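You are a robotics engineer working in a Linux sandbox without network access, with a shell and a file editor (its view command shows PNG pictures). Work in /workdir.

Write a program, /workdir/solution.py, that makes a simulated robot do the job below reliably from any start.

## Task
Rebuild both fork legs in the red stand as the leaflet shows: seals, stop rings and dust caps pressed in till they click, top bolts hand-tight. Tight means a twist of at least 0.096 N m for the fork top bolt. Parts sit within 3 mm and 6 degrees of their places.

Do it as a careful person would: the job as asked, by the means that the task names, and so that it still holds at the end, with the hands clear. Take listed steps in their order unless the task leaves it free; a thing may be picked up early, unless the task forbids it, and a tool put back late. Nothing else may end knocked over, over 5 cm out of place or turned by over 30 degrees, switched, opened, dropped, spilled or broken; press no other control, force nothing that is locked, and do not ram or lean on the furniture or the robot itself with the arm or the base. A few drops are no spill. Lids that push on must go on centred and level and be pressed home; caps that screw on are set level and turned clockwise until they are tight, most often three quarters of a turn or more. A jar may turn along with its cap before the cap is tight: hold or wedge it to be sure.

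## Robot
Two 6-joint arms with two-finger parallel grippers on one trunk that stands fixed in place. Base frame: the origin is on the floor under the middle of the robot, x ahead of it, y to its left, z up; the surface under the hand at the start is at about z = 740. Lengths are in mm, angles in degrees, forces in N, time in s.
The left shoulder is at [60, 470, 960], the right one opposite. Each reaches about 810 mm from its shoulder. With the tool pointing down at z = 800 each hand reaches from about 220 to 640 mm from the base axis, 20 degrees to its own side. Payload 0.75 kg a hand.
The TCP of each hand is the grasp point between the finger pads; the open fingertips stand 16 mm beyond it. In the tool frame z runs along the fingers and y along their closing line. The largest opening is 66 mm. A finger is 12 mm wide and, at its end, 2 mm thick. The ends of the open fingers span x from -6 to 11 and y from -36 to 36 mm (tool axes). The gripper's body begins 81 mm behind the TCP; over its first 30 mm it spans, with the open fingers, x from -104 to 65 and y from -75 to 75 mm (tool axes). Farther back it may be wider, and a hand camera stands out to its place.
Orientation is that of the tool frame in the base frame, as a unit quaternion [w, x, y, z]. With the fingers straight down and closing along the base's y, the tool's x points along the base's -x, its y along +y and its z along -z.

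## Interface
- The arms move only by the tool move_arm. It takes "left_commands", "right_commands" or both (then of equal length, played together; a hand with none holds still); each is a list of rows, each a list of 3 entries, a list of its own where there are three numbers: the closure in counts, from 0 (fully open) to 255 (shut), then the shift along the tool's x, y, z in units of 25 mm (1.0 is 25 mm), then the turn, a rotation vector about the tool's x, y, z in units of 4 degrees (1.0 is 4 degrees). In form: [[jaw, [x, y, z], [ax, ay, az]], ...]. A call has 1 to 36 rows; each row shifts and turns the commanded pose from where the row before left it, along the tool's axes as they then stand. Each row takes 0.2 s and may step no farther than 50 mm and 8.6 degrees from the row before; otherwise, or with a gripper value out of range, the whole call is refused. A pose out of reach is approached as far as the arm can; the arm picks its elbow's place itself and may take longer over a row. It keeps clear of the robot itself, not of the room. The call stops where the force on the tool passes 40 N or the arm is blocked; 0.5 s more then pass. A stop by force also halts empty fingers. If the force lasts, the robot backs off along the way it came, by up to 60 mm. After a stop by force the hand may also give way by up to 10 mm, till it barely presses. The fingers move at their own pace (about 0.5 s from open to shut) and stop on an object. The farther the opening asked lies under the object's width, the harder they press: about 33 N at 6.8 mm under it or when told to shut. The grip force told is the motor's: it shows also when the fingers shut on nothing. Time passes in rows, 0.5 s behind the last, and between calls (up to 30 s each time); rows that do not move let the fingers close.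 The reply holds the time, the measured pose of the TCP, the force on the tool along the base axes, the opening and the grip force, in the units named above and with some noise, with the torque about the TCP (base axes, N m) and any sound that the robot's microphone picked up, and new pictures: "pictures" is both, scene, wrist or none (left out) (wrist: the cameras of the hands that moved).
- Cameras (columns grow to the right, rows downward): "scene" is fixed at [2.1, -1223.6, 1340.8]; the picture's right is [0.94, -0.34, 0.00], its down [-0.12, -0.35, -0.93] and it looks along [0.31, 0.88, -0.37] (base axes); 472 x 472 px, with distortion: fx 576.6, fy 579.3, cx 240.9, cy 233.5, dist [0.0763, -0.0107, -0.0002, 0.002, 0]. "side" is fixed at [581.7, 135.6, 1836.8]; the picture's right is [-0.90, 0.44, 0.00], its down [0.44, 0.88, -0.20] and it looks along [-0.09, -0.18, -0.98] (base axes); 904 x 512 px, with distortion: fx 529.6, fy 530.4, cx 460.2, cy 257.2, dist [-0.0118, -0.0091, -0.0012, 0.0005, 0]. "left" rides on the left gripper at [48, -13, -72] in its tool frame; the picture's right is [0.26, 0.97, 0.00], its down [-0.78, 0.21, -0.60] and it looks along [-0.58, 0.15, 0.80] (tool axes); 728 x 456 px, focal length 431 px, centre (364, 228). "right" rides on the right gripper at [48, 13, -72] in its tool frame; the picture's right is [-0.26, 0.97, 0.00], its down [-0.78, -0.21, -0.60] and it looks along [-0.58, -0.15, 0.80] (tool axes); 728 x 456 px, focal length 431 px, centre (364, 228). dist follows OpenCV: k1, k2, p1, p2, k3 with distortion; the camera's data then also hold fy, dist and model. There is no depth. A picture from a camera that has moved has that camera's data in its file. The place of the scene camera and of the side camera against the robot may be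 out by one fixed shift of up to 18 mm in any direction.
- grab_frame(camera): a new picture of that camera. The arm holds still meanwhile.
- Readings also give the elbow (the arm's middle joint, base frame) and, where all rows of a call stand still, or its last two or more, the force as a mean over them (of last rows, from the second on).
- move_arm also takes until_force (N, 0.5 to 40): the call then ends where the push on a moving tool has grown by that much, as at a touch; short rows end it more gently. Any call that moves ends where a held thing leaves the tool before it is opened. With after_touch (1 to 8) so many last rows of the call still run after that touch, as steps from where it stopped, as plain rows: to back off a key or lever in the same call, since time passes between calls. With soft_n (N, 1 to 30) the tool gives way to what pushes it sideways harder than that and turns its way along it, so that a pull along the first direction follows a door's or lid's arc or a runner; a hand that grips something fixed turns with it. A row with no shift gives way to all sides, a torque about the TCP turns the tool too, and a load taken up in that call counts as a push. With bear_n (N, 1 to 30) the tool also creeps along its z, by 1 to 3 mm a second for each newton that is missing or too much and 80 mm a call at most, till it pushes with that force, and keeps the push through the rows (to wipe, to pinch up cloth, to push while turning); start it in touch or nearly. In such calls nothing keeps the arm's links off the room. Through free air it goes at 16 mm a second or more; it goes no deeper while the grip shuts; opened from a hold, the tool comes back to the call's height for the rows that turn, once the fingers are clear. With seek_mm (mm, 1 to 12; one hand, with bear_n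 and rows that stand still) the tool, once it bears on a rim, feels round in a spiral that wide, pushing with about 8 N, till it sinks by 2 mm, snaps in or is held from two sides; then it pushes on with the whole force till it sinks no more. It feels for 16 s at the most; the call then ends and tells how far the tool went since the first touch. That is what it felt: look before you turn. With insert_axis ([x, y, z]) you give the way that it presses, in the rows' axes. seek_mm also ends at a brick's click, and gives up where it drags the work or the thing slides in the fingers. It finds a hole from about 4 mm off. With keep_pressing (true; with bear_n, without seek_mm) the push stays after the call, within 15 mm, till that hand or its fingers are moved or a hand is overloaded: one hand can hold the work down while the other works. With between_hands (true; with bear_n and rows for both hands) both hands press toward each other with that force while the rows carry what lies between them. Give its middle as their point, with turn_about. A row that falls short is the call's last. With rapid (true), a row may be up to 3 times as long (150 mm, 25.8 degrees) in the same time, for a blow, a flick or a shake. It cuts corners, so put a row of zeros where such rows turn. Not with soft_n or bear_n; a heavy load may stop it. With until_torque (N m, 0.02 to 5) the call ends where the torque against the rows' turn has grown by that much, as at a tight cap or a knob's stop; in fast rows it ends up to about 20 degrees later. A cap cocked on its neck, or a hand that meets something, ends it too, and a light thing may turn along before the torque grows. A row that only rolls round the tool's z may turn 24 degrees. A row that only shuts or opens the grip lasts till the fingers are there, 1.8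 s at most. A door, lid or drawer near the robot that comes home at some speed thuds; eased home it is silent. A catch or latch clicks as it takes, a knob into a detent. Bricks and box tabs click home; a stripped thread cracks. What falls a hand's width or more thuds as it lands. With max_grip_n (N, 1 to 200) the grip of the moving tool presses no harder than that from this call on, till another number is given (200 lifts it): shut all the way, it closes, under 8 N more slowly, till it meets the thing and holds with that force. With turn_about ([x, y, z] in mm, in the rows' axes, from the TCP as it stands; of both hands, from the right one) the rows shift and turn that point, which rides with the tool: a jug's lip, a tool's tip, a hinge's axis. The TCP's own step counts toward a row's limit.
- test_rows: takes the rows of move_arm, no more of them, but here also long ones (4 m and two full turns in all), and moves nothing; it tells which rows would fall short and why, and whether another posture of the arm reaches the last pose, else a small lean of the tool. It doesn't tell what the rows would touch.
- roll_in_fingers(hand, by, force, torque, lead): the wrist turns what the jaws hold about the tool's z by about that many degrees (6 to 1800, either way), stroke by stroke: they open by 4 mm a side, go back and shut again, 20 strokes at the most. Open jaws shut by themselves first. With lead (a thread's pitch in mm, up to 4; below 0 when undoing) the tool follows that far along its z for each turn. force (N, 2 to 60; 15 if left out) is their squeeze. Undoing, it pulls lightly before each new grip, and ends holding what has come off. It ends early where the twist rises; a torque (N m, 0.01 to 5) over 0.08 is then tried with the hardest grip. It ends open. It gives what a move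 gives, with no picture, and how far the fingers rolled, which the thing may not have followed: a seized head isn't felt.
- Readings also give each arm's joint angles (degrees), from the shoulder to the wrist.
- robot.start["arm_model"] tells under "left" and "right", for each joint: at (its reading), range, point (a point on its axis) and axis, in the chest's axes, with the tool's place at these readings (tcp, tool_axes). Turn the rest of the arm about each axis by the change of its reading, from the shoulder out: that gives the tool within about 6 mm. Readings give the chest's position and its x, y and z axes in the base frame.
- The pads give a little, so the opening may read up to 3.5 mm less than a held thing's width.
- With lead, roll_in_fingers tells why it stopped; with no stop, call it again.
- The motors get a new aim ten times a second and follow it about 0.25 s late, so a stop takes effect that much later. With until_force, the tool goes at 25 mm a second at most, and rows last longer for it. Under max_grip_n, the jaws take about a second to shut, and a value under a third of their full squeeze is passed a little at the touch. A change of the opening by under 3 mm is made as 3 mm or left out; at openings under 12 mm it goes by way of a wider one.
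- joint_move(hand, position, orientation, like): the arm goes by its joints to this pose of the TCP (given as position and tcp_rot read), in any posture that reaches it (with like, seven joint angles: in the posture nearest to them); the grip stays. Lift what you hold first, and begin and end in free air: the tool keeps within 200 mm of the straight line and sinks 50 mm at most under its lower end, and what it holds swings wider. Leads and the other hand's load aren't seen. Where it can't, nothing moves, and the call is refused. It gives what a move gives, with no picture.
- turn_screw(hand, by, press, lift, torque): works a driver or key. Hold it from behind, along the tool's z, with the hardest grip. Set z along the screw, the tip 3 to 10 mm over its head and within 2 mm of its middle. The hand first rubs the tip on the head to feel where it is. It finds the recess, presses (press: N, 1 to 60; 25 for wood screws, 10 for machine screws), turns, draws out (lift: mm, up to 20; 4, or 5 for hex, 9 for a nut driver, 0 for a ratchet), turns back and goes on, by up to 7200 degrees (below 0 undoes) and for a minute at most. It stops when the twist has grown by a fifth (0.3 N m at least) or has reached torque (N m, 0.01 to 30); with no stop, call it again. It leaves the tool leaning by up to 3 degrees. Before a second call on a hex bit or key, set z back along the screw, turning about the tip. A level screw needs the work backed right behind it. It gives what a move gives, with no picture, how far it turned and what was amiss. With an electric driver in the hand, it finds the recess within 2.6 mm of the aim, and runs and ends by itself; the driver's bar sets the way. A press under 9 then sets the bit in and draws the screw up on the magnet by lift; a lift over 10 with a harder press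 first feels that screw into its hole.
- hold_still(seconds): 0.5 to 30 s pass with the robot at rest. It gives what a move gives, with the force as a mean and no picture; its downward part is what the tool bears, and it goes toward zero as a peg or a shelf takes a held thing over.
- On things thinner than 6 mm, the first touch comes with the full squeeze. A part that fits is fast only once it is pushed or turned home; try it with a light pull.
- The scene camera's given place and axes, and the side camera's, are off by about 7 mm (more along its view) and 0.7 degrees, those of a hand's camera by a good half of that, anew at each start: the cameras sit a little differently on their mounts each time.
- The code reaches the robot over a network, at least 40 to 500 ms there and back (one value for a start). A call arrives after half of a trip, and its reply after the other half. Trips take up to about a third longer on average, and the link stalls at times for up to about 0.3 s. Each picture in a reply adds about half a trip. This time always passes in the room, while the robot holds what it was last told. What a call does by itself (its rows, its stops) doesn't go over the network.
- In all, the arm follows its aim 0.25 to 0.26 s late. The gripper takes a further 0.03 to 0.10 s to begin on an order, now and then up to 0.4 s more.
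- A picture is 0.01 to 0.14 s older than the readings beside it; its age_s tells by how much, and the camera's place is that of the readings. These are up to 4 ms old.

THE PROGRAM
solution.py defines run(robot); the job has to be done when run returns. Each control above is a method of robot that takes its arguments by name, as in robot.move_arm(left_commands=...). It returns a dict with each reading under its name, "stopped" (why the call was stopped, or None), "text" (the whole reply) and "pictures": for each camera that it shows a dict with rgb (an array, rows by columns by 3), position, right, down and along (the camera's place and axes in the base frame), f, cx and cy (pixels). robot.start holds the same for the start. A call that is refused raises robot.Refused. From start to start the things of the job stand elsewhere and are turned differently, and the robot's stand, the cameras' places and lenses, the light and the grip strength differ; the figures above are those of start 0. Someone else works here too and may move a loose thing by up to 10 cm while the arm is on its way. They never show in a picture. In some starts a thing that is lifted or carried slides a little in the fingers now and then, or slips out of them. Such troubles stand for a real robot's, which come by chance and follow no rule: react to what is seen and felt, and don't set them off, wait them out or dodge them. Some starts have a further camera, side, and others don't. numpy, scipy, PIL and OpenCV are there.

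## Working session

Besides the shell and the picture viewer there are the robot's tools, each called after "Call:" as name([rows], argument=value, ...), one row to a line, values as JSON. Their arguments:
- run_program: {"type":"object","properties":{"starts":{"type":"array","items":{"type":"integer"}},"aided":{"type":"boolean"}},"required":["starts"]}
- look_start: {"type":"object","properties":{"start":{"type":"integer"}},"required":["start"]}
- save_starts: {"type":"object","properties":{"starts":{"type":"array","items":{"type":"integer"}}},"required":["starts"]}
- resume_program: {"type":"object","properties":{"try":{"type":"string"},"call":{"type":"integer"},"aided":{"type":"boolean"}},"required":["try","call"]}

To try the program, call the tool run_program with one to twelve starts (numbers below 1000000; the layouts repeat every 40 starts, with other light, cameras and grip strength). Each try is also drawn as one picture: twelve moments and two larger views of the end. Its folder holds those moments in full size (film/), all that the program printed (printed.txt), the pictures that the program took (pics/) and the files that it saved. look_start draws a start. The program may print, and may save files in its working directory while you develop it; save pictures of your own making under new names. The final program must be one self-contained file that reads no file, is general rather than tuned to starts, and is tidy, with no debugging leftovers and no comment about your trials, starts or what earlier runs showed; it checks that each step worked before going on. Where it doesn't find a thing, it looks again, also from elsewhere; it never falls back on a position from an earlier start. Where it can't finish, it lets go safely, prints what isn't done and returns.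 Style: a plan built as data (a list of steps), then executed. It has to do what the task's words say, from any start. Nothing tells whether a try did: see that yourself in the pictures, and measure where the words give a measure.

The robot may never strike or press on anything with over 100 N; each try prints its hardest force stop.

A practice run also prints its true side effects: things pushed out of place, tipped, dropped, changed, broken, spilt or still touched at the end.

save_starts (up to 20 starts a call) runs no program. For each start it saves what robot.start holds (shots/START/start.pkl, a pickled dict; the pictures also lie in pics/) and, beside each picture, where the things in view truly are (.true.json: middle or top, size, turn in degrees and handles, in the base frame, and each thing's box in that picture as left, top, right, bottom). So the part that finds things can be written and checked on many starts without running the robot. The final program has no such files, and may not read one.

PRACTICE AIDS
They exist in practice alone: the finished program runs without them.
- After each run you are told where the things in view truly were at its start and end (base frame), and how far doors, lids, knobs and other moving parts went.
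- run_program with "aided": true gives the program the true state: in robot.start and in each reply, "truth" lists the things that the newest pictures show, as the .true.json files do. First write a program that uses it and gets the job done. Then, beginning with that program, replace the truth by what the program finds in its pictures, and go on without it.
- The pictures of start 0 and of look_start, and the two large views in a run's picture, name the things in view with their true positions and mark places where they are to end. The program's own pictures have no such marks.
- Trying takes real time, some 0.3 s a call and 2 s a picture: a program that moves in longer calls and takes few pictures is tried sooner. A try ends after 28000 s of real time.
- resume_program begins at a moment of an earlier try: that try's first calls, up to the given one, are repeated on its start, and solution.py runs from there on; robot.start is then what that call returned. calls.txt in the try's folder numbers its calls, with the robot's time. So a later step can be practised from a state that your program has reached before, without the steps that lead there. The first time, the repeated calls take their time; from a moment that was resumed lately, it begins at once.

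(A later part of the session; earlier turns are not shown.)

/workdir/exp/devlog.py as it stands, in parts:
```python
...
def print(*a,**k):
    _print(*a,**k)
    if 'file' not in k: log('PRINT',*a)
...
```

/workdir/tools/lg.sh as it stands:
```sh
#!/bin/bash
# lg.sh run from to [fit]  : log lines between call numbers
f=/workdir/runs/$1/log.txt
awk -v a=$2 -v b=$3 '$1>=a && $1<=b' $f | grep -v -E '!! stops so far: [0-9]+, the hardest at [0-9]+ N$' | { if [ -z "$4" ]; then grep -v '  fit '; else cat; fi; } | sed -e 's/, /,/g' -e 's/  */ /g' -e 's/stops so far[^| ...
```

```bash
cd /workdir; cat src/78_screwing.py src/80_plan.py exp/devlog.py; ls tools exp
```

```text
# ---------------------------------------------------------------------------------------------------- screwing

BOLT_SEATED = 1067.5
HAND_TIGHT = 0.15
HEADINGS = np.arange(-180, 180, 3)
# The lengths of a stroke to choose from, each with its cost.
STROKES = ((114, 0), (60, 3), (48, 12), (30, 25))


def heading_of(pose):
    return np.degrees(np.arctan2(pose[1, 2], pose[0, 2]))


class Mechanic(Fitter):
    """Screws the top bolt in by strokes of the whole arm round the bolt, while the other hand holds the tube."""

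    def swing(self, arm, poses):
        """Turns the gripped bolt through the poses. Tells whether the twist has stopped it."""
        stopped = arm.follow(arm.joints_for(poses), touching=True, until_torque=HAND_TIGHT)
        if stopped and "torque" not in stopped:
            raise Trouble("the %s arm was %s" % (arm.hand, stopped))
        return bool(stopped)

    def start_thread(self, arm):
        """Gives the bolt its first turn before the fingers leave it, so that the thread takes it level."""
        bolt = self.over(arm, -7.5) @ arm.held.pose
        poses = turned_about(bolt, -np.arange(0, 61, 5)) @ inverse(arm.held.pose)
        q = arm.joints_for(poses)
        free = np.isfinite(pose_costs(arm, [shifted(poses, Z * 8)], arm.gap, fingers=-3)) & (arm.apart(q, arm.other.q) > 12)
        count = np.argmin(np.r_[free & (np.abs(np.diff(q, axis=0, prepend=q[:1])).max(1) < 25), False])
        if count > 1:
            self.swing(arm, poses[:count])

    def plan_strokes(self, arm):
        """The helper's pose on the tube, and the grasp and the range of headings for the strokes."""
        helper, leg = arm.other, LEG[arm.hand]
        ways = list(itertools.product(range(54, 91, 6), (0, 180), (992, 1004, 1016)))
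        grasps = np.array([grasp(tilt, roll, height, 7) for tilt, roll, height in ways])
        holds = (turned_about(frame(leg), HEADINGS[::2])[None] @ grasps[:, None]).reshape(-1, 4, 4)
        hold_costs = pose_costs(helper, [holds, self.before(holds)], 46, fingers=0)
        ways = list(itertools.product(range(55, 80, 6), (0, 180)))
        grasps = np.array([grasp(tilt, roll, 3, 1) for tilt, roll in ways])
        poses = turned_about(frame(leg + Z * 1070), HEADINGS)[None] @ grasps[:, None]
        q = arm.joints_for(poses)
        costs = pose_costs(arm, [poses, shifted(poses, Z * 28)], 32, [(arm.hand, "tube")],
                           given=np.array([[(tilt - 55) / 8 + 3 * (roll == 180)] for tilt, roll in ways]))
        usable, best = np.isfinite(costs) & (np.abs(np.gradient(q, axis=1)).max(-1) < 12), (np.inf,)
        for k in np.argsort(hold_costs)[:min(40, np.isfinite(hold_costs).sum()) * usable.any()]:
            free = usable.copy()
            free[usable] = arm.apart(q[usable], helper.joints_for(holds[k])) > 12
            for span, cost in STROKES:
                worst = maximum_filter1d(np.where(free, costs, np.inf), span // 3 + 1, mode="constant", cval=np.inf)
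                way, middle = np.unravel_index(worst.argmin(), worst.shape)
                best = min(best, (hold_costs[k] + worst.min() + cost, holds[k], grasps[way], HEADINGS[middle] + span / 2,
                                  HEADINGS[middle] - span / 2), key=lambda plan: plan[0])
        if np.isinf(best[0]):
            raise Trouble("the hands find no way to hold the tube and turn the bolt")
        return best[1:]

    def hold_tube(self, helper, hold):
        self.unanchor(helper)
        helper.jaw = jaw_for(46)
        helper.travel(helper.joints_for(self.before(hold)))
        anchor(self.look(helper)[0], SHAPES["capped leg"], frame(LEG[helper.other.hand]))
        helper.glide(hold)
        helper.settle(hold, PINCH[:3, 3], 0.8, 2.0, 5, height=2.0)
        helper.set_gap(0, 2, max_grip_n=200)
        if abs(helper.gap - 25.3) > 3:
            raise Trouble("the %s hand has not got hold of the tube" % helper.hand)

    def measure_bolt(self, arm, bolt):
        """The bolt's pose on the tube, from a fresh look."""
        views, mouth = self.look(arm), mouth_of(arm.hand, "bolt")
        anchor(views[0], *mouth, [(SHAPES["bolt"], bolt)])
        fits = [fit_body(views, SHAPES["bolt"], start, [0.5, 0.5, 1.2, 0.3, 0.3, 14], others=[mouth])
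                for start in turned_about(bolt, (0, 30))]
        pose, share, _ = max(fits, key=lambda fit: fit[1])
        if share < 0.35:
            self.doubt(arm.hand, "bolt", "the bolt is not seen on the tube")
        pose = fit_together(views, mouth, SHAPES["bolt"], pose, [0.3, 0.3, 0.7, 0.2, 0.2, 4], frame(pose[:3, 3]))
        return frame(LEG[arm.hand] + Z * pose[2, 3], about(2, np.degrees(np.arctan2(pose[1, 0], pose[0, 0]))))

    def screw_tight(self, hand, kind):
        arm, helper = self.arms[hand], self.arms[hand].other
        hold, way, high, low = self.plan_strokes(arm)
        flats = 60 * max(1, round((high - low) / 60))
        lead, pinch = min(flats - (high - low), 12), carry(inverse(way), Z * 7)

        def around(headings, height):
            return turned_about(frame(LEG[hand] + Z * height), headings) @ way

        self.park(arm)
        self.hold_tube(helper, hold)
        bolt = frame(LEG[hand] + Z * SEATS[kind].height)
        arm.jaw = jaw_for(33)
        arm.travel(arm.joints_for(around(high, bolt[2, 3] + 24)))
        bolt = self.measure_bolt(arm, bolt)
        arm.glide(around(high, bolt[2, 3] + 1), 5)
        stops, past_seat, turned = 0, 0.0, 0.0
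        while stops < 2 and past_seat < 720:
            if turned > 3400:
                raise Trouble("the bolt does not go down")
            bolt = self.measure_bolt(arm, bolt)
            height, seated = bolt[2, 3], bolt[2, 3] < BOLT_SEATED + 0.7
            start = min(high, high + lead - (high + lead + 8 - np.degrees(np.arctan2(bolt[1, 0], bolt[0, 0]))) % 60 + 8)
            start = max(start, low + 12)
            arm.glide(around(start, height + 0.5))
            arm.settle(around(start, height + 0.3), pinch, 0.9, 2.5, 3)
            arm.set_gap(0, 2, max_grip_n=200)
            if not 16.5 < arm.gap < 23.5:
                raise Trouble("the fingers have missed the bolt's head")
            tight = self.swing(arm, around(np.linspace(start, low, int((start - low) / (3 if seated else 7)) + 2)[1:], height - 1))
            end = heading_of(arm.pose)
            stops, turned = (stops + tight) * seated, turned + max(start - end, 30)
            past_seat += (start - end) * (height < BOLT_SEATED + 0.2)
            bolt = frame(LEG[hand] + Z * height, about(2, end))
            arm.set_gap(33, 1)
            arm.follow(arm.joints_for(around(np.linspace(end, high, int(abs(high - end) / 7) + 3)[1:], height + 1)))
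        arm.glide(shifted(arm.pose, Z * 28), 7)
        self.park(arm)
        helper.set_gap(46, 2)
        helper.glide(self.before(helper.pose), 10, touching=True)
# ---------------------------------------------------------------------------------------------------- the plan

@dataclass(frozen=True)
class Step:
    leg: str
    kind: str
    actions: tuple
    words: str


LEAFLET = (
    ("washer", (Mechanic.put_in,), "washer into the mouth"),
    ("seal", (Mechanic.put_in, Mechanic.drive_home), "oil seal pressed till it clicks"),
    ("ring", (Mechanic.put_in, Mechanic.drive_home), "stop ring pressed till it clicks"),
    ("tube", (Mechanic.put_in,), "tube in, gold end down"),
    ("cap", (Mechanic.put_in, Mechanic.press_cap), "dust cap over the tube and pressed home"),
    ("damper", (Mechanic.put_in,), "damper into the tube, head up"),
    ("spring", (Mechanic.put_in,), "spring into the tube"),
    ("spacer", (Mechanic.put_in,), "spacer onto the spring"),
    ("bolt", (Mechanic.put_in, Mechanic.screw_tight), "top bolt hand-tight"),
)
TRIES, TRY_WITH_NEW_SURVEY = 9, 4


def make_plan(mechanic):
    """Both legs in the leaflet's order, first the one that lies farther from the arm that helps with it."""
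    legs = sorted(HANDS, key=lambda hand: -norm((LEG[hand] - mechanic.arms[hand].other.base)[:2]))
    return [Step(leg, kind, actions, "%s leg, %s" % (leg, words)) for leg in legs for kind, actions, words in LEAFLET]


def recover(mechanic):
    """Brings both hands into free air after a trouble, and finds what has been lost."""
    for arm in mechanic.arms.values():
        arm.claims = []
        if arm.held and norm((carry(arm.pose, mechanic.tip(arm)) - LEG[arm.hand])[:2]) < 15:
            mechanic.lift_out(arm, 25)
        elif arm.held and arm.clearance(arm.q)[0] < TRAVEL_ROOM:
            arm.glide(shifted(arm.pose, Z * 30), 6, touching=True)
        elif arm.clearance(arm.q)[0] < TRAVEL_ROOM:
            arm.set_gap(min(FULL_GAP, max(arm.gap + 10, 34)), 2)
            arm.clear_off()
    for arm in mechanic.arms.values():
        if arm.lost:
            mechanic.trace(arm)


def attempt(mechanic, words, actions, *arguments):
    """Carries some actions out, and tries again after a trouble. Tells whether they are done."""
    for count in range(TRIES):
        try:
            if count:
                recover(mechanic)
            if count == TRY_WITH_NEW_SURVEY and arguments:
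                empty_hands(mechanic)
                mechanic.take_stock()
            for action in actions:
                action(mechanic, *arguments)
            return True
        except Trouble as trouble:
            print("%s: %s" % (words, trouble))
    return False


def empty_hands(mechanic):
    recover(mechanic)
    for arm in mechanic.arms.values():
        if arm.held:
            mechanic.put_aside(arm)


def park_arms(mechanic):
    for arm in mechanic.arms.values():
        mechanic.park(arm)


def run(robot):
    mechanic = Mechanic(robot)
    ready = attempt(mechanic, "finding the parts", (Mechanic.take_stock,))
    undone = []
    for step in make_plan(mechanic):
        if not ready or any(other.leg == step.leg for other in undone):
            undone.append(step)
        elif not attempt(mechanic, step.words, step.actions, step.leg, step.kind):
            undone.append(step)
            attempt(mechanic, "letting go", (empty_hands,))
    attempt(mechanic, "taking the hands away", (park_arms,))
    for step in undone:
        print("not done:", step.words)


# ---- dev wrapper: logging, checkpoints, resume
import pickle,time,os,functools,traceback,copy,io
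np.set_printoptions(precision=2,suppress=True,linewidth=200)
LOG=open('log.txt','w'); STATE=dict(n=0,t=0,views=0,depth=0,truth=None); RECORD=open('record.pkl','wb'); T0=time.time()
def log(*a): print('%4d %6.0f'%(STATE['n'],STATE['t']),'  '*STATE['depth'],*a,file=LOG,flush=True)
class Spy:
    def __init__(s,robot): s.robot=robot; s.start=robot.start; s.Refused=robot.Refused
    def move_arm(s,**kw):
        r=s.robot.move_arm(**kw); STATE['n']+=1; STATE['t']=r['time_s']
        if r.get('truth'): STATE['truth']=r['truth']['things'] if isinstance(r['truth'],dict) else r['truth']
        extra=[l for l in r['text'].split('\n') if not l.startswith(('left_','right_','time_s','chest','left joints','right joints','truth','stops so far'))]
        STATE['last']={k:v for k,v in r.items() if 'torque' in k}
        if extra: log('!!',' | '.join(extra)[:200])
        if STATE['t']>CAP: log('TIME CAP'); raise Finished
        return r
def brief(x):
    if isinstance(x,Arm): return x.hand
    if isinstance(x,View): return 'v%d'%x.id
    if isinstance(x,Part): return '%s@%s'%(x.kind,brief(x.pose))
    if isinstance(x,Shape): return next((k for k,v in SHAPES.items() if v is x),'shape')
    if isinstance(x,Pick): return 'cost %.1f gap %.0f'%(x.cost,x.gap)+('' if x.grasp is None else ' tilt %.0f roll %d'%(angle_between(x.grasp[:3,2],-Z),180*(x.grasp[2,0]>0)))
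    if isinstance(x,np.ndarray):
        if x.shape==(4,4): return '%s^%s'%(x[:3,3].round(1).tolist(),(x[:3,2]*57.3).round(1).tolist())
        return str(x.round(1).tolist()) if x.size<7 else '..'
    if isinstance(x,(float,np.floating)): return '%.2f'%x
    if isinstance(x,(list,tuple)): return '('+' '.join(brief(y) for y in x)+')' if len(x)<5 else '..'
    return str(x)[:24]
def truth_of(kind,place):
    T=[(np.array(t['centre'])-STATE.get('kit',0),t) for t in STATE['truth'] or [] if kind in t['name'].split()]
    if not T: return ''
    c,t=min(T,key=lambda t:norm(t[0]-place)); return 'TRUE %s tilt %s yaw %s'%(c.tolist(),t['tilt'],t['yaw']) if norm(c-place)<40 else 'TRUE far'
def arm_state(a):
    s='| q %s gap %.1f/%.1f F %s'%(a.q.round().astype(int).tolist(),a.gap,a.grip_force,np.round(a.force).astype(int).tolist())
    if a.held: p=a.pose@a.held.pose; s+=' held %s'%brief(p)
    return s
def wrap(owner,name,args=slice(1,None),enter=False,after=None):
    f=owner[name] if isinstance(owner,dict) else getattr(owner,name)
    @functools.wraps(f)
    def g(*a,**k):
        if STATE.get('quiet'): return f(*a,**k)
        head=name+' '+' '.join(brief(x) for x in a[args]); n=STATE['n']
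        if enter: log('>',head)
        STATE['depth']+=enter
        try: r=f(*a,**k)
        finally: STATE['depth']-=enter
        if not enter or r is not None or after: log('<' if enter else '',name if enter else head,'->',brief(r),after(a,r,n) if after else '')
        return r
    owner.__setitem__(name,g) if isinstance(owner,dict) else setattr(owner,name,g)
_init=View.__init__
def init(s,arm,p):
    _init(s,arm,p); s.id=STATE['views']; STATE['views']+=1
    pickle.dump(dict(id=s.id,n=STATE['n'],hand=arm.hand,q=s.q,gap=s.gap,other_q=s.other_q,other_gap=s.other_gap,camera=s.camera,mount=getattr(arm,'mount'),other_tool=arm.other.pose,
        held=arm.held and (arm.held.kind,arm.held.pose.copy()),truth=STATE['truth'],kit=STATE.get('kit'),png=cv2.imencode('.webp',s.rgb,[cv2.IMWRITE_WEBP_QUALITY,97])[1]),RECORD); RECORD.flush()
View.__init__=init
G=globals()
wrap(Arm,'travel',slice(0,1),after=lambda a,r,n:arm_state(a[0])+' miss %s'%(a[0].q-a[1]).round(1).tolist())
wrap(Arm,'glide',slice(0,1),after=lambda a,r,n:'miss %s '%brief(a[0].pose[:3,3]-a[1][:3,3])+arm_state(a[0]))
wrap(Arm,'settle',slice(0,1),after=lambda a,r,n:'%d calls, miss %s'%(STATE['n']-n,brief(a[0].miss(a[1],a[2],a[0].above(a[1],a[2])>2)[:3]))+' above %.1f'%a[0].above(a[1],a[2]))
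wrap(Arm,'set_gap',slice(0,2),after=lambda a,r,n:'gap %.1f force %.1f'%(a[0].gap,a[0].grip_force))
wrap(Arm,'dip',slice(2,3),after=lambda a,r,n:'point %s '%brief(carry(a[0].pose,a[1]))+arm_state(a[0]))
_follow=Arm.follow; NUDGES=open('nudges.pkl','wb')
def follow(s,path,touching=False,**k):
    d=dict(n=STATE['n'],hand=s.hand,q0=s.q.copy(),goal=path[-1].copy(),prev=(path[-2] if len(path)>1 else s.q).copy(),rows=len(path),sag=s.sag.copy(),slack=s.slack.copy(),heading=s.heading.copy(),aim0=np.copy(s.aim),touching=touching,held=s.held and s.held.kind)
    try: return _follow(s,path,touching,**k)
    finally: d.update(q1=s.q.copy(),force=s.force); pickle.dump(d,NUDGES); NUDGES.flush()
Arm.follow=follow
_push=Arm.push
def push(s,point,forces):
    play=s.play; seen=[]
    def spy(*a,**k):
        r=play(*a,**k); seen.append('%s z%.1f'%(np.round(s.force).astype(int).tolist(),carry(s.pose,point)[2])); return r
    s.play=spy
    try: _push(s,point,forces)
    finally: del s.play; log('push',*seen)
Arm.push=push
_fit=fit_body
def fit_body(views,shape,pose,*a,**k):
    r=_fit(views,shape,pose,*a,**k)
    if not STATE.get('quiet'): log('   fit',brief(views),brief(shape),'moved',brief(r[0][:3,3]-pose[:3,3]),'turn %.1f'%norm(turn_vector(r[0][:3,:3]@pose[:3,:3].T)),'share %.2f'%r[1],r[2])
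    return r
wrap(G,'refit',slice(0,2),after=lambda a,r,n:truth_of(a[1],r[0].place))
wrap(G,'plan_pick',slice(0,2))
_spot=spot
def spot(views,kind,*a):
    STATE['quiet']=True
    try: r=_spot(views,kind,*a)
    finally: STATE['quiet']=False
    log('spot',kind,len(views),[brief(x) for x in r if x[1]>.4]); return r
def held_truth(a,r,n):
    arm=a[1][0] if isinstance(a[1],list) else a[1]
    if not arm.held: return ''
    p=arm.pose@arm.held.pose; return 'held %s tip %s %s bases %s'%(brief(p),brief(carry(p,Z*arm.held.shape.bottom)),truth_of(arm.held.kind,p[:3,3]),' '.join(brief(x.base-SHOULDER[x.hand]-a[0].calibrations[x.hand].x[6:9]) for x in (arm,arm.other)))
wrap(Mechanic,'gauge',slice(1,2),True,held_truth); wrap(Mechanic,'find_in_hand',slice(1,2),False,held_truth)
for name in 'search take set_down relay bring_over centre enter lead_in inspect trace find_cap start_thread hold_tube tamp take_stock press_cap'.split(): wrap(Mechanic,name,slice(1,3),True)
for name in 'plan_strokes'.split(): wrap(Mechanic,name,slice(1,3))
wrap(Mechanic,'measure_bolt',slice(1,2),after=lambda a,r,n:'yaw %.0f '%np.degrees(np.arctan2(r[1,0],r[0,0]))+truth_of('bolt',r[:3,3]))
wrap(Mechanic,'swing',slice(1,2),after=lambda a,r,n:'heading %.0f gap %.1f tq %s helper gap %.1f'%(heading_of(a[1].pose),a[1].gap,STATE['last'][a[1].hand+'_torque'],a[1].other.gap))
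wrap(G,'recover',slice(0,0),True)
_print=print
def print(*a,**k):
    _print(*a,**k)
    if 'file' not in k: log('PRINT',*a)
class Saver(pickle.Pickler):
    def persistent_id(s,o):
        if isinstance(o,Spy): return 'robot'
        if isinstance(o,type) and o.__name__ in G and G[o.__name__] is o and o.__module__==Arm.__module__: return 'class '+o.__name__
        if isinstance(o,View): return 'none'
def checkpoint(m,index):
    Saver(open('state%d.pkl'%index,'wb')).dump((m,STATE)); log('CHECKPOINT',index,'call',STATE['n'],'real %.0f cpu %.0f'%(time.time()-T0,time.process_time()))
_attempt=attempt; _make_plan=make_plan; _Mechanic=Mechanic
class Finished(BaseException): pass
def attempt(m,words,actions,*step):
    if not step: return True if RESUME and 'finding' in words else _attempt(m,words,actions)
    index=STATE['plan'].index(step)
    if index<FIRST or step[1] in SKIP: return True
    checkpoint(m,index)
    if index>LAST: raise Finished
    log('STEP',index,*step); r=_attempt(m,words,actions,*step); log('DONE' if r else 'FAILED',index,*step); return r
def make_plan(m):
    plan=_make_plan(m); STATE['plan']=[(s.leg,s.kind) for s in plan]
    for h,c in m.calibrations.items(): log('calibration',h,c.x)
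    log('parts',*[brief(p) for p in m.room.parts if p.kind not in HOLDERS],{k:m.missing(k) for k in STOCK if m.missing(k)}); return plan
_run=run
def run(robot):
    spy=Spy(robot)
    if robot.start.get('truth'):
        T=robot.start['truth']; T=T['things'] if isinstance(T,dict) else T
        for t in T:
            if t['name']=='chrome fork tube' and t['centre'][2]<775 and not RESUME: STATE['kit']=np.array(t['centre'])-[564,225 if t['centre'][1]>0 else -225,768]
    if RESUME:
        class Loader(pickle.Unpickler):
            def persistent_load(s,i): return spy if i=='robot' else None if i=='none' else G[i[6:]]
        m,st=Loader(open('/workdir/runs/%s/state%d.pkl'%(RESUME,FIRST),'rb')).load(); STATE.update(st)
        for c in m.calibrations.values(): c.views=[]
        G['Mechanic']=lambda r:m
    try: _run(spy)
    except Finished: pass
    except BaseException: log(traceback.format_exc()); raise
    log('END real %.0f cpu %.0f'%(time.time()-T0,time.process_time()))
exp:
body.py
devlog.py
e1.py
e10.py
e11.py
e12.py
e13.py
e14.py
e15.py
e16.py
e17.py
e18.py
e19.py
e2.py
e20.py
e21.py
e22.py
e3.py
e4.py
e5.py
e6.py
e7.py
e8.py
e9.py
h.py
s1.py

tools:
__pycache__
armfit.py
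build.py
caltest.py
defl.py
defl2.py
defl3.py
dev.py
dryrun.py
ed.py
fakebot.py
gauge.py
kin.py
kitfit.py
layouts.py
lg.sh
lib.py
meas.py
mont.py
ortho.py
oval.py
reach.py
rec.py
screw.py
sfm.py
show.py
st.sh
state.py
surveys.py
track.py
truths.py
```

```bash
cd /workdir; cat > tools/nudges.py <<'EOF'
import pickle,sys,glob,numpy as np
np.set_printoptions(precision=2,suppress=True,linewidth=220)
def load(run):
    f=open('/workdir/runs/%s/nudges.pkl'%run,'rb'); out=[]
    while True:
        try: out.append(pickle.load(f))
        except Exception: return out
if __name__=='__main__':
    run,a,b=sys.argv[1],int(sys.argv[2]),int(sys.argv[3])
    for d in load(run):
        if a<=d['n']<=b:
            print(d['n'],d['hand'][0],'T' if d['touching'] else ' ','rows',d['rows'],'q',d['q0'].round().astype(int),'want',d['goal']-d['q0'],'got',d['q1']-d['q0'],'\n      sag',d['sag'],'slack',d['slack'],'head',d['heading'].astype(int),'F',d['force'].round())
EOF
timeout 60 python3 tools/nudges.py 044_start6 232 290; tools/lg.sh 044_start6 225 290 | cut -c1-230
```

```text
232 l   rows 1 q [ -35   32   50  -15   55 -158] want [ 0.   -0.36  0.   -0.21 -0.29  0.04] got [ 0.08 -0.48  0.18 -0.44 -0.29  0.26] 
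      sag [ 0.01 -0.86  0.03  0.13 -0.16 -0.13] slack [0.12 0.89 0.27 0.2  0.15 0.06] head [-1 -1  1 -1 -1  1] F [ 16. -12.   7.]
233 l   rows 1 q [ -35   31   51  -15   55 -157] want [ 0.    0.    0.   -0.12 -0.16  0.04] got [-0.02 -0.01  0.25 -0.03  0.02  0.1 ] 
      sag [ 0.01 -0.79  0.03  0.25 -0.16 -0.24] slack [0.12 0.89 0.27 0.2  0.15 0.06] head [-1 -1  1 -1 -1  1] F [-10.   6.  -9.]
234 l   rows 1 q [ -35   31   51  -15   55 -157] want [ 0.    0.   -0.43  0.    0.    0.06] got [-0.01 -0.   -0.48  0.01  0.21 -0.06] 
      sag [ 0.01 -0.79  0.03  0.21 -0.27 -0.27] slack [0.12 0.89 0.27 0.2  0.15 0.06] head [-1 -1  1 -1 -1  1] F [-6.  4. -6.]
235 l   rows 1 q [ -35   31   50  -15   55 -157] want [ 0.    0.    0.    0.   -0.16  0.14] got [ 0.05 -0.02 -0.13  0.24 -0.02  0.04] 
      sag [ 0.01 -0.79  0.04  0.21 -0.27 -0.19] slack [0.12 0.89 0.26 0.2  0.15 0.06] head [-1 -1 -1 -1 -1  1] F [-5.  4. -4.]
236 l   rows 1 q [ -35   31   50  -15   55 -157] want [ 0.    0.27  0.   -0.36  0.    0.  ] got [-0.03  0.04 -0.22 -0.09  0.2  -0.08] 
      sag [ 0.01 -0.79  0.04  0.21 -0.34 -0.14] slack [0.12 0.89 0.26 0.2  0.15 0.06] head [-1 -1 -1 -1 -1  1] F [-13.   8.  -9.]
238 l T rows 6 q [ -35   31   50  -15   55 -157] want [0.   0.81 0.   0.   0.   0.  ] got [ 0.01  0.86 -0.51  0.18  0.31 -0.02] 
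      sag [ 0.01 -0.73  0.04  0.07 -0.34 -0.14] slack [0.12 0.94 0.26 0.2  0.15 0.06] head [-1  1 -1 -1 -1  1] F [ 3. -1.  2.]
239 l T rows 3 q [ -35   32   49  -15   56 -157] want [0.   0.24 0.   0.   0.   0.  ] got [ 0.    0.07  0.01 -0.08  0.1   0.12] 
      sag [ 0.01 -0.73  0.04  0.07 -0.34 -0.14] slack [0.12 0.94 0.26 0.2  0.15 0.06] head [-1  1 -1 -1 -1  1] F [-5.  3. -4.]
240 l T rows 2 q [ -35   32   49  -15   56 -157] want [0.   0.14 0.   0.   0.   0.  ] got [-0.01  0.04 -0.04  0.16  0.08  0.01] 
      sag [ 0.01 -0.73  0.04  0.07 -0.34 -0.14] slack [0.12 0.94 0.26 0.2  0.15 0.06] head [-1  1 -1 -1 -1  1] F [10. -6.  5.]
242 l T rows 6 q [ -35   32   50  -15   56 -157] want [-0.    1.31 -6.42  0.84  4.93 -1.59] got [ 0.03  0.89 -6.18  1.26  4.93 -1.87] 
      sag [ 0.01 -0.73  0.04  0.07 -0.34 -0.14] slack [0.12 0.94 0.26 0.2  0.15 0.06] head [-1  1 -1 -1 -1  1] F [-0.  1. -1.]
244 l   rows 5 q [ -35   33   43  -14   60 -159] want [-0.05 -0.89  5.38 -1.35 -4.13  1.05] got [-0.07 -0.73  5.47 -1.23 -4.21  0.78] 
      sag [ 0.01 -0.73  0.04  0.07 -0.34 -0.14] slack [0.12 0.94 0.26 0.2  0.15 0.06] head [-1  1 -1  1  1 -1] F [-10.   7.  -9.]
246 l   rows 1 q [ -35   32   49  -15   56 -158] want [ 0.   -0.31  0.05 -0.1   0.    0.1 ] got [ 0.   -0.31  0.    0.17  0.02 -0.09] 
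      sag [ 0.01 -0.77 -0.    0.04 -0.3  -0.06] slack [0.12 0.97 0.26 0.2  0.15 0.11] head [-1 -1  1 -1 -1  1] F [-10.   7.  -9.]
247 l   rows 1 q [ -35   32   49  -15   56 -158] want [ 0.    0.    0.   -0.28  0.    0.08] got [-0.03 -0.    0.26 -0.06 -0.18  0.03] 
      sag [ 0.01 -0.77  0.04 -0.12 -0.3   0.05] slack [0.12 0.97 0.26 0.2  0.15 0.11] head [-1 -1  1 -1 -1  1] F [ 15. -11.   8.]
248 l   rows 1 q [ -35   32   49  -15   56 -158] want [ 0.    0.    0.   -0.15 -0.06  0.1 ] got [ 0.01 -0.02  0.03 -0.45 -0.    0.38] 
      sag [ 0.01 -0.77  0.04 -0.23 -0.3   0.08] slack [0.12 0.97 0.26 0.2  0.15 0.11] head [-1 -1  1 -1 -1  1] F [-12.   8.  -8.]
249 l   rows 1 q [ -35   32   49  -15   56 -158] want [ 0.    0.    0.    0.24 -0.08  0.05] got [-0.   -0.01 -0.04  0.21 -0.07  0.11] 
      sag [ 0.01 -0.77  0.04 -0.08 -0.35 -0.06] slack [0.12 0.97 0.26 0.2  0.15 0.11] head [-1 -1  1 -1 -1  1] F [ 8. -6.  4.]
251 l T rows 4 q [ -35   32   49  -15   56 -158] want [0.   0.46 0.   0.   0.   0.  ] got [ 0.01  0.35 -0.37  0.05  0.29  0.01] 
      sag [ 0.01 -0.77  0.04 -0.07 -0.35 -0.09] slack [0.12 0.97 0.26 0.2  0.15 0.11] head [-1 -1  1  1 -1  1] F [-15.  10. -10.]
252 l T rows 3 q [ -35   32   49  -15   56 -158] want [0.   0.32 0.   0.   0.   0.  ] got [-0.01  0.09 -0.08 -0.17  0.12 -0.01] 
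      sag [ 0.01 -0.77  0.04 -0.07 -0.35 -0.09] slack [0.12 0.97 0.26 0.2  0.15 0.11] head [-1  1  1  1 -1  1] F [-6.  4. -3.]
253 l T rows 3 q [ -35   32   49  -15   56 -158] want [0.   0.28 0.   0.   0.   0.  ] got [ 0.01  0.02  0.3  -0.09 -0.39  0.07] 
      sag [ 0.01 -0.77  0.04 -0.07 -0.35 -0.09] slack [0.12 0.97 0.26 0.2  0.15 0.11] head [-1  1  1  1 -1  1] F [ 5. -4.  1.]
255 l T rows 6 q [ -35   32   49  -15   56 -158] want [-0.    1.35 -6.44  0.83  4.9  -1.6 ] got [-0.02  1.3  -6.74  1.28  5.05 -1.96] 
      sag [ 0.01 -0.77  0.04 -0.07 -0.35 -0.09] slack [0.12 0.97 0.26 0.2  0.15 0.11] head [-1  1  1  1 -1  1] F [14. -9.  9.]
257 l   rows 5 q [ -35   34   42  -14   61 -160] want [-0.27 -0.9   4.91  0.27 -3.28  0.83] got [-0.32 -0.53  4.38  0.66 -3.03  0.45] 
      sag [ 0.01 -0.77  0.04 -0.07 -0.35 -0.09] slack [0.12 0.97 0.26 0.2  0.15 0.11] head [-1  1 -1  1  1 -1] F [ 2. -0. -2.]
259 l   rows 1 q [ -35   33   47  -13   58 -159] want [ 0.   -0.35  0.36 -0.17  0.    0.  ] got [-0.02 -0.15  0.62 -0.3  -0.05  0.02] 
      sag [ 0.04 -0.89  0.31 -0.27 -0.47  0.02] slack [0.12 1.04 0.26 0.2  0.15 0.17] head [-1 -1  1  1 -1  1] F [-6.  4. -7.]
260 l   rows 1 q [ -36   33   47  -14   58 -159] want [ 0.   -0.33  0.    0.17 -0.2   0.  ] got [ 0.01 -0.21 -0.08  0.05 -0.35  0.04] 
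      sag [ 0.04 -0.99  0.18 -0.23 -0.47  0.02] slack [0.12 1.04 0.26 0.18 0.15 0.17] head [-1 -1  1 -1 -1  1] F [-1.  2. -3.]
261 l   rows 1 q [ -36   33   47  -14   58 -159] want [0.   0.   0.24 0.07 0.   0.  ] got [-0.   -0.01  0.23  0.12  0.1   0.04] 
      sag [ 0.04 -1.05  0.18 -0.19 -0.4   0.02] slack [0.12 1.04 0.26 0.2  0.15 0.17] head [-1 -1  1  1 -1  1] F [-10.   7.  -9.]
262 l   rows 1 q [ -36   33   47  -13   58 -159] want [ 0.    0.   -0.09  0.    0.   -0.09] got [ 0.01  0.02 -0.52 -0.    0.17 -0.06] 
      sag [ 0.04 -1.05  0.18 -0.21 -0.4   0.02] slack [0.12 1.04 0.26 0.2  0.15 0.17] head [-1 -1  1  1 -1  1] F [-0. -0. -2.]
263 l   rows 1 q [ -35   33   47  -13   58 -159] want [ 0.    0.    0.25  0.    0.   -0.12] got [ 0.02 -0.05 -0.1  -0.    0.37 -0.4 ] 
      sag [ 0.04 -1.05  0.31 -0.21 -0.4   0.02] slack [0.12 1.04 0.18 0.2  0.15 0.17] head [-1 -1 -1  1 -1 -1] F [-2.  2. -3.]
264 l   rows 1 q [ -35   33   47  -13   58 -160] want [0. 0. 0. 0. 0. 0.] got [-0.   -0.03  0.   -0.07  0.06  0.14] 
      sag [ 0.04 -1.05  0.42 -0.21 -0.4   0.15] slack [0.12 1.04 0.26 0.2  0.15 0.17] head [-1 -1  1  1 -1 -1] F [-2.  1. -3.]
266 l T rows 5 q [ -35   33   47  -13   58 -159] want [0.   0.63 0.   0.   0.   0.  ] got [-0.    0.19 -0.33  0.2   0.46 -0.03] 
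      sag [ 0.04 -1.05  0.42 -0.21 -0.4   0.15] slack [0.12 1.04 0.26 0.2  0.15 0.17] head [-1 -1  1  1 -1 -1] F [-15.  10.  -9.]
267 l T rows 4 q [ -35   33   46  -13   59 -160] want [0.   0.35 0.   0.   0.   0.  ] got [ 0.03  0.36 -0.15  0.09  0.2  -0.02] 
      sag [ 0.04 -1.05  0.42 -0.21 -0.4   0.15] slack [0.12 1.04 0.26 0.2  0.15 0.17] head [-1  1  1  1 -1 -1] F [-3.  3. -4.]
268 l T rows 3 q [ -35   33   46  -13   59 -160] want [0.   0.28 0.   0.   0.   0.  ] got [-0.02  0.17  0.09  0.05 -0.07 -0.06] 
      sag [ 0.04 -1.05  0.42 -0.21 -0.4   0.15] slack [0.12 1.04 0.26 0.2  0.15 0.17] head [-1  1  1  1 -1 -1] F [14. -9.  6.]
270 l T rows 6 q [ -35   33   46  -13   59 -160] want [ 0.    1.68 -7.12  0.69  5.29 -1.44] got [ 0.01  1.6  -6.94  0.56  5.08 -1.21] 
      sag [ 0.04 -1.05  0.42 -0.21 -0.4   0.15] slack [0.12 1.04 0.26 0.2  0.15 0.17] head [-1  1  1  1 -1 -1] F [ 14. -10.   9.]
272 l   rows 5 q [ -35   35   40  -13   64 -161] want [ 0.12 -2.07  7.3  -1.34 -5.83  1.66] got [-0.01 -2.23  8.09 -1.08 -6.37  1.47] 
      sag [ 0.04 -1.05  0.42 -0.21 -0.4   0.15] slack [0.12 1.04 0.26 0.2  0.15 0.17] head [-1  1 -1  1  1 -1] F [ 19. -12.   7.]
274 l   rows 1 q [ -35   33   48  -14   57 -159] want [ 0.   -0.44  0.04  0.19  0.    0.08] got [-0.   -0.75  0.45  0.13  0.02  0.29] 
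      sag [ 0.09 -0.96  0.03 -0.29 -0.13  0.21] slack [0.15 1.04 0.26 0.2  0.15 0.17] head [ 1 -1  1 -1 -1  1] F [-9.  6. -7.]
275 l   rows 1 q [ -35   32   48  -14   57 -159] want [ 0.    0.    0.    0.   -0.41  0.  ] got [ 0.07 -0.02 -0.67  0.04 -0.06 -0.02] 
      sag [ 0.09 -0.81 -0.18 -0.27 -0.13  0.1 ] slack [0.15 1.04 0.26 0.2  0.15 0.17] head [ 1 -1  1  1 -1  1] F [12. -8.  6.]
276 l   rows 1 q [ -35   32   47  -14   57 -159] want [ 0.    0.31  0.31 -0.24  0.    0.04] got [ 0.07  0.07 -0.28 -0.45  0.34  0.34] 
      sag [ 0.09 -0.81 -0.18 -0.27 -0.3   0.1 ] slack [0.15 1.04 0.26 0.2  0.15 0.17] head [ 1 -1  1  1 -1  1] F [-15.   9.  -9.]
277 l   rows 1 q [ -35   32   47  -14   58 -159] want [0.   0.41 0.26 0.   0.   0.  ] got [ 0.04  0.38  0.34 -0.12  0.    0.07] 
      sag [ 0.09 -0.73  0.14 -0.21 -0.3  -0.05] slack [0.15 1.09 0.26 0.16 0.15 0.17] head [ 1  1  1 -1 -1  1] F [-12.   7.  -8.]
278 l   rows 1 q [ -35   33   48  -14   58 -159] want [ 0.    0.    0.   -0.05 -0.07  0.  ] got [ 0.02 -0.03  0.22 -0.17 -0.28  0.11] 
      sag [ 0.09 -0.72  0.1  -0.21 -0.3  -0.05] slack [0.15 1.09 0.26 0.16 0.15 0.17] head [ 1  1  1 -1 -1  1] F [ 0. -0. -2.]
279 l   rows 1 q [ -35   32   48  -14   57 -159] want [0.   0.   0.   0.   0.   0.11] got [ 0.01  0.    0.28  0.15 -0.19 -0.02] 
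      sag [ 0.09 -0.72  0.1  -0.15 -0.2  -0.05] slack [0.15 1.09 0.26 0.16 0.15 0.17] head [ 1  1  1 -1 -1  1] F [ 15. -11.   8.]
281 l T rows 3 q [ -35   32   48  -14   57 -159] want [0.   0.28 0.   0.   0.   0.  ] got [-0.01  0.25  0.3  -0.21 -0.3   0.14] 
      sag [ 0.09 -0.72  0.1  -0.15 -0.2   0.04] slack [0.15 1.09 0.26 0.16 0.15 0.17] head [ 1  1  1 -1 -1  1] F [ 21. -13.  12.]
284 l T rows 6 q [ -35   33   49  -14   57 -158] want [  0.     4.45 -16.75   1.52  11.94  -3.32] got [  0.01   4.29 -17.7    1.79  12.6   -3.62] 
      sag [ 0.09 -0.72  0.1  -0.15 -0.2   0.04] slack [0.15 1.09 0.26 0.16 0.15 0.17] head [ 1  1  1 -1 -1  1] F [-17.  12. -11.]
285 l   rows 166 q [ -35   37   31  -12   69 -162] want [ -5.55 -12.68  29.29  16.99 -17.85 247.89] got [ -5.5  -12.44  28.99  17.   -17.54 247.78] 
      sag [ 0.04 -0.53 -0.08 -0.06 -0.17  0.01] slack [0.15 1.09 0.26 0.16 0.15 0.17] head [ 1  1 -1  1  1 -1] F [ 13. -10.   6.]
 227 769 travel left -> None | q [-35,34,42,-14,61,-160] gap 41.6/3.8 F [6,-3,4] held [467.4,61.5,1098.9]^[-0.1,-0.3,57.3] miss [0.1,0.2,0.1,0.3,-0.2,-0]
 228 776 travel right -> None | q [34,38,71,111,44,64] gap 66/0.1 F [0,1,0] miss [0.3,0.9,-0.1,0.2,0,-0.3]
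 228 776 < bring_over -> (left right) 
 228 776 > gauge (left right)
 229 777 find_in_hand left -> True held [466.3,61.5,1099.6]^[0.6,-0.8,57.3] tip [466.2,61.7,1091.1] TRUE [466,62,1100] tilt 1 yaw -82 bases [-0.4,-0.2,1.8] [0.2,-1,-0.6]
 229 777 < gauge -> True held [466.3,61.4,1099.6]^[0.6,-0.7,57.3] tip [466.2,61.5,1091.1] TRUE [466,62,1100] tilt 1 yaw -82 bases [-0.4,-0.4,1.5] [0.2,-1.1,-0.5]
 230 780 glide left -> None miss [0.9,-1,-7.6] | q [-35,32,50,-15,55,-158] gap 41.6/3.7 F [17,-14,7] held [465.7,59,1073.9]^[0.6,-0.4,57.3]
 230 780 > gauge (left right)
 231 781 find_in_hand left -> True held [465.7,59.3,1073.6]^[0.8,-0.3,57.3] tip [465.6,59.4,1065.1] TRUE [466,60,1074] tilt 1 yaw -83 bases [-0.4,-0.2,1.8] [0.2,-1,-0.6]
 231 781 < gauge -> True held [465.7,59.5,1074.3]^[0.7,-0.2,57.3] tip [465.6,59.6,1065.8] TRUE [466,60,1074] tilt 1 yaw -83 bases [-0.4,-0,2.2] [0.2,-1.2,0.3]
 231 781 > centre (left right) [0,0,0]
 237 793 settle left -> False 6 calls,miss [-0.3,-0.3,-0] above 9.5
 237 793 > gauge (left right)
 238 794 find_in_hand left -> True held [464,60.9,1083.8]^[-0.1,0.1,57.3] tip [464,60.9,1075.3] TRUE [464,62,1084] tilt 1 yaw -83 bases [-0.4,-0.2,1.8] [0.2,-1,-0.6]
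 238 794 < gauge -> True held [463.9,61.1,1083.9]^[0.2,0.1,57.3] tip [463.9,61.1,1075.4] TRUE [464,62,1084] tilt 1 yaw -83 bases [-0.4,-0.1,1.4] [0.5,-1.4,-0.3]
 238 794 < centre -> True 
 238 794 > enter (left right)
 239 798 dip 9.14 -> None point [465.7,60.4,1068.7] | q [-35,32,49,-15,56,-157] gap 41.6/3.8 F [3,-1,2] held [465.8,60.4,1077.2]^[0.6,-0.4,57.3]
 240 800 dip 2.73 -> None point [465.4,60.3,1067.6] | q [-35,32,49,-15,56,-157] gap 41.6/3.9 F [-5,3,-4] held [465.5,60.3,1076.1]^[0.7,-0.5,57.3]
 241 803 dip 1.63 -> None point [465.5,60.6,1067.2] | q [-35,32,49,-15,56,-157] gap 41.6/4.5 F [10,-6,5] held [465.6,60.5,1075.7]^[0.7,-0.7,57.3]
 241 803 > gauge (left right)
 242 804 find_in_hand left -> True held [466.2,60.2,1074.7]^[0.1,-1,57.3] tip [466.1,60.4,1066.2] TRUE [466,61,1075] tilt 1 yaw -83 bases [-0.4,-0.2,1.8] [0.2,-1,-0.6]
 242 804 < gauge -> True held [466.1,60.5,1075.1]^[0.5,-1.2,57.3] tip [466,60.7,1066.6] TRUE [466,61,1075] tilt 1 yaw -83 bases [-0.4,-0,1.7] [0.5,-1.2,-0.1]
 242 804 < enter -> False 
 243 807 glide left -> None miss [-0.2,2,2.6] | q [-35,33,43,-14,60,-159] gap 41.6/4.2 F [0,1,-1] held [466,62.5,1099.1]^[0.3,-1.3,57.3]
 243 807 > gauge (left right)
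 244 808 find_in_hand left -> True held [466.1,62.5,1101.3]^[-0.7,-0.5,57.3] tip [466.2,62.5,1092.8] TRUE [466,63,1099] tilt 1 yaw -83 bases [-0.4,-0,2.9] [0.5,-1.2,-0.4]
 244 808 < gauge -> True held [466.1,62.4,1101.3]^[-0.7,-0.5,57.3] tip [466.2,62.5,1092.8] TRUE [466,63,1099] tilt 1 yaw -83 bases [-0.4,-0,2.9] [0.5,-1.2,-0.4]
 245 812 glide left -> None miss [0.5,-0.1,-2.4] | q [-35,32,49,-15,56,-158] gap 41.6/3.8 F [-10,7,-9] held [465.5,60,1079.1]^[0.2,-0.1,57.3]
 245 812 > gauge (left right)
 246 813 find_in_hand left -> True held [465.2,60.1,1077.1]^[1.4,-1,57.3] tip [464.9,60.2,1068.6] TRUE [465,61,1077] tilt 1 yaw -82 bases [-0.4,-0,2.9] [0.5,-1.2,-0.4]
 246 813 < gauge -> True held [465.2,60.3,1077.2]^[1.4,-0.9,57.3] tip [464.9,60.4,1068.7] TRUE [465,61,1077] tilt 1 yaw -82 bases [-0.5,0.2,2.3] [0.5,-1.3,-0.2]
 246 813 > centre (left right) [0,0,0]
 250 821 settle left -> True 4 calls,miss [-0,0.2,-0] above 5.4
 250 821 > gauge (left right)
 251 822 find_in_hand left -> True held [464.6,60.1,1079.5]^[1.4,-0.3,57.3] tip [464.4,60.1,1071.1] TRUE [465,60,1080] tilt 1 yaw -83 bases [-0.4,-0,2.9] [0.5,-1.2,-0.4]
 251 822 < gauge -> True held [464.6,60.2,1080]^[1.2,-0.3,57.3] tip [464.5,60.2,1071.5] TRUE [465,60,1080] tilt 1 yaw -83 bases [-0.5,0.1,2.4] [0.5,-1.1,0.1]
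 251 822 < centre -> True 
 251 822 > enter (left right)
 252 825 dip 5.24 -> None point [465,60,1069.6] | q [-35,32,49,-15,56,-158] gap 41.6/4.1 F [-15,10,-10] held [465.2,59.9,1078.1]^[1.4,-0.5,57.3]
 253 827 dip 3.63 -> None point [464.5,59.5,1069.1] | q [-35,32,49,-15,56,-158] gap 41.6/3.8 F [-6,4,-3] held [464.8,59.4,1077.6]^[1.6,-0.4,57.3]
 254 830 dip 3.13 -> None point [465,59.2,1067.6] | q [-35,32,49,-15,56,-158] gap 41.6/3.4 F [5,-4,1] held [465.3,59.1,1076.1]^[1.6,-0.3,57.3]
 254 830 > gauge (left right)
 255 831 find_in_hand left -> True held [465.6,58.4,1075]^[0.3,2.2,57.3] tip [465.6,58.1,1066.5] TRUE [465,59,1076] tilt 1 yaw -83 bases [-0.4,-0,2.9] [0.5,-1.2,-0.4]
 255 831 < gauge -> True held [465.5,59,1075.4]^[0.5,1.5,57.3] tip [465.5,58.8,1066.9] TRUE [465,59,1076] tilt 1 yaw -83 bases [-0.4,0.3,2] [0.1,-1.1,0.2]
 255 831 < enter -> False 
 256 834 glide left -> None miss [0.5,0.9,2.1] | q [-35,34,42,-14,61,-160] gap 41.6/4 F [14,-9,9] held [466.1,59.9,1098.6]^[0.2,1.4,57.3]
 256 834 > gauge (left right)
 257 835 find_in_hand left -> True held [466.1,60.1,1100.7]^[-0.1,0.9,57.3] tip [466.1,60,1092.2] TRUE [466,60,1099] tilt 1 yaw -83 bases [-0.2,0,3.1] [0.2,-0.9,-0.2]
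 257 835 < gauge -> True held [466.1,60.1,1100.8]^[-0.2,0.9,57.3] tip [466.1,60,1092.3] TRUE [466,60,1099] tilt 1 yaw -83 bases [-0.2,0.1,3.3] [0.2,-0.8,-0.2]
 258 839 glide left -> None miss [1.2,-0.2,-1] | q [-35,33,47,-13,58,-159] gap 41.6/4 F [2,0,-2] held [466.2,59.8,1080.4]^[0,-0.2,57.3]
 258 839 > gauge (left right)
 259 840 find_in_hand left -> True held [465.9,59.9,1078.7]^[1.2,-1.9,57.3] tip [465.7,60.1,1070.2] TRUE [466,60,1079] tilt 2 yaw -82 bases [-0.2,0,3.1] [0.2,-0.9,-0.2]
 259 840 < gauge -> True held [465.8,59.9,1079.1]^[1.3,-2,57.3] tip [465.7,60.2,1070.6] TRUE [466,60,1079] tilt 2 yaw -82 bases [-0.4,0.1,2.7] [0.2,-0.8,0.2]
 259 840 > centre (left right) [0,0,0]
 265 852 settle left -> False 6 calls,miss [0.3,-0.1,-0] above 7.8
 265 852 > gauge (left right)
 266 853 find_in_hand left -> True held [463.9,60.4,1081.6]^[1.9,-1.3,57.3] tip [463.6,60.6,1073.1] TRUE [464,61,1082] tilt 2 yaw -82 bases [-0.2,0,3.1] [0.2,-0.9,-0.2]
 266 853 < gauge -> True held [464,60.5,1081.9]^[1.9,-1.2,57.3] tip [463.7,60.7,1073.4] TRUE [464,61,1082] tilt 2 yaw -82 bases [-0.2,0.1,2.6] [0.2,-0.8,0.1]
 266 853 < centre -> True 
 266 853 > enter (left right)
 267 856 dip 7.11 -> None point [463.6,61.2,1072.6] | q [-35,33,46,-13,59,-160] gap 41.6/4.2 F [-15,10,-9] held [463.9,61,1081]^[2,-1.6,57.2]
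 268 859 dip 4 -> None point [464.2,61.4,1069.1] | q [-35,33,46,-13,59,-160] gap 41.6/4.4 F [-3,3,-4] held [464.6,61.1,1077.6]^[2.3,-1.9,57.2]
 269 861 dip 3.13 -> None point [464.5,61.2,1066.6] | q [-35,33,46,-13,59,-160] gap 41.6/4 F [14,-9,6] held [464.9,60.9,1075.1]^[2.5,-2,57.2]
 269 861 > gauge (left right)
 270 862 find_in_hand left -> True held [465,60.6,1074.4]^[2.3,-2.7,57.2] tip [464.6,61,1066] TRUE [465,61,1074] tilt 3 yaw -82 bases [-0.2,0,3.1] [0.2,-0.9,-0.2]
 270 862 < gauge -> True held [464.9,60.8,1075.1]^[2.4,-2.7,57.2] tip [464.5,61.2,1066.6] TRUE [465,61,1074] tilt 3 yaw -82 bases [-0.4,0.2,2.8] [0.1,-0.8,0.6]
 270 862 < enter -> False 
 271 865 glide left -> None miss [-0,-0.2,0.1] | q [-35,35,40,-13,64,-161] gap 41.6/4.2 F [14,-10,9] held [464.9,60.6,1096.6]^[2.2,-2.6,57.2]
 271 865 > gauge (left right)
 272 866 find_in_hand left -> True held [464.9,60.4,1098.1]^[0.4,-1.1,57.3] tip [464.9,60.6,1089.6] TRUE [465,61,1096] tilt 3 yaw -82 bases [-0.5,0.1,3.4] [0.1,-1,-0.3]
 272 866 < gauge -> True held [464.9,60.5,1098.1]^[0.3,-0.9,57.3] tip [464.8,60.6,1089.6] TRUE [465,61,1096] tilt 3 yaw -82 bases [-0.5,0.1,3.7] [0.1,-0.9,-0.3]
 273 870 glide left -> None miss [-0.6,-0.3,-3] | q [-35,33,48,-14,58,-159] gap 41.6/3.4 F [19,-12,7] held [464.4,59.8,1078.5]^[0.1,-0.2,57.3]
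 273 870 > gauge (left right)
 274 871 find_in_hand left -> True held [464.3,59.6,1075.7]^[2.1,-1.7,57.2] tip [464,59.8,1067.2] TRUE [465,60,1076] tilt 2 yaw -82 bases [-0.5,0.1,3.4] [0.1,-1,-0.3]
 274 871 < gauge -> True held [464.4,59.8,1076]^[2.1,-1.8,57.2] tip [464.1,60.1,1067.5] TRUE [465,60,1076] tilt 2 yaw -82 bases [-0.4,0.3,2.6] [0.1,-0.9,0.1]
 274 871 > centre (left right) [-0.4,0.6,0]
 280 883 settle left -> False 6 calls,miss [-0.2,-0.7,-0] above 3.4
 280 883 > gauge (left right)
 281 884 find_in_hand left -> True held [464.4,61,1077.5]^[1.6,-1.6,57.3] tip [464.2,61.2,1069] TRUE [465,61,1078] tilt 2 yaw -82 bases [-0.5,0.1,3.4] [0.1,-1,-0.3]
 281 884 < gauge -> True held [464.4,61.1,1077.9]^[1.7,-1.6,57.3] tip [464.1,61.3,1069.4] TRUE [465,61,1078] tilt 2 yaw -82 bases [-0.6,0.1,2.5] [0.1,-1,0.1]
 281 884 < centre -> True 
 281 884 > enter (left right)
 282 887 dip 3.13 -> None point [464.4,60.4,1065.2] | q [-35,33,48,-14,57,-158] gap 41.6/4.1 F [21,-13,12] held [464.7,60.2,1073.7]^[2,-1.6,57.2]
 282 887 > gauge (left right)
 283 888 find_in_hand left -> True held [464.7,60.2,1073.7]^[1.5,-1.3,57.3] tip [464.4,60.4,1065.2] TRUE [465,61,1074] tilt 1 yaw -82 bases [-0.5,0.1,3.4] [0.1,-1,-0.3]
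 283 888 < gauge -> True held [464.7,60.3,1074.2]^[1.4,-1.2,57.3] tip [464.5,60.5,1065.7] TRUE [465,61,1074] tilt 1 yaw -82 bases [-0.5,0.1,3.1] [0,-0.8,0.2]
 283 888 < enter -> True 
 283 888 < lead_in -> True 
 284 890 set_gap left 56 -> None gap 55.8 force 0
 285 893 > trace left
 285 893 > inspect left cap@[464.7,60.3,1074.2]^[1.4,-1.2,57.3]
 290 932 travel left -> None | q [-41,24,60,5,52,86] gap 65.7/0.2 F [13,-10,6] miss [0,0.2,-0.3,0,0.3,-0.1]
```

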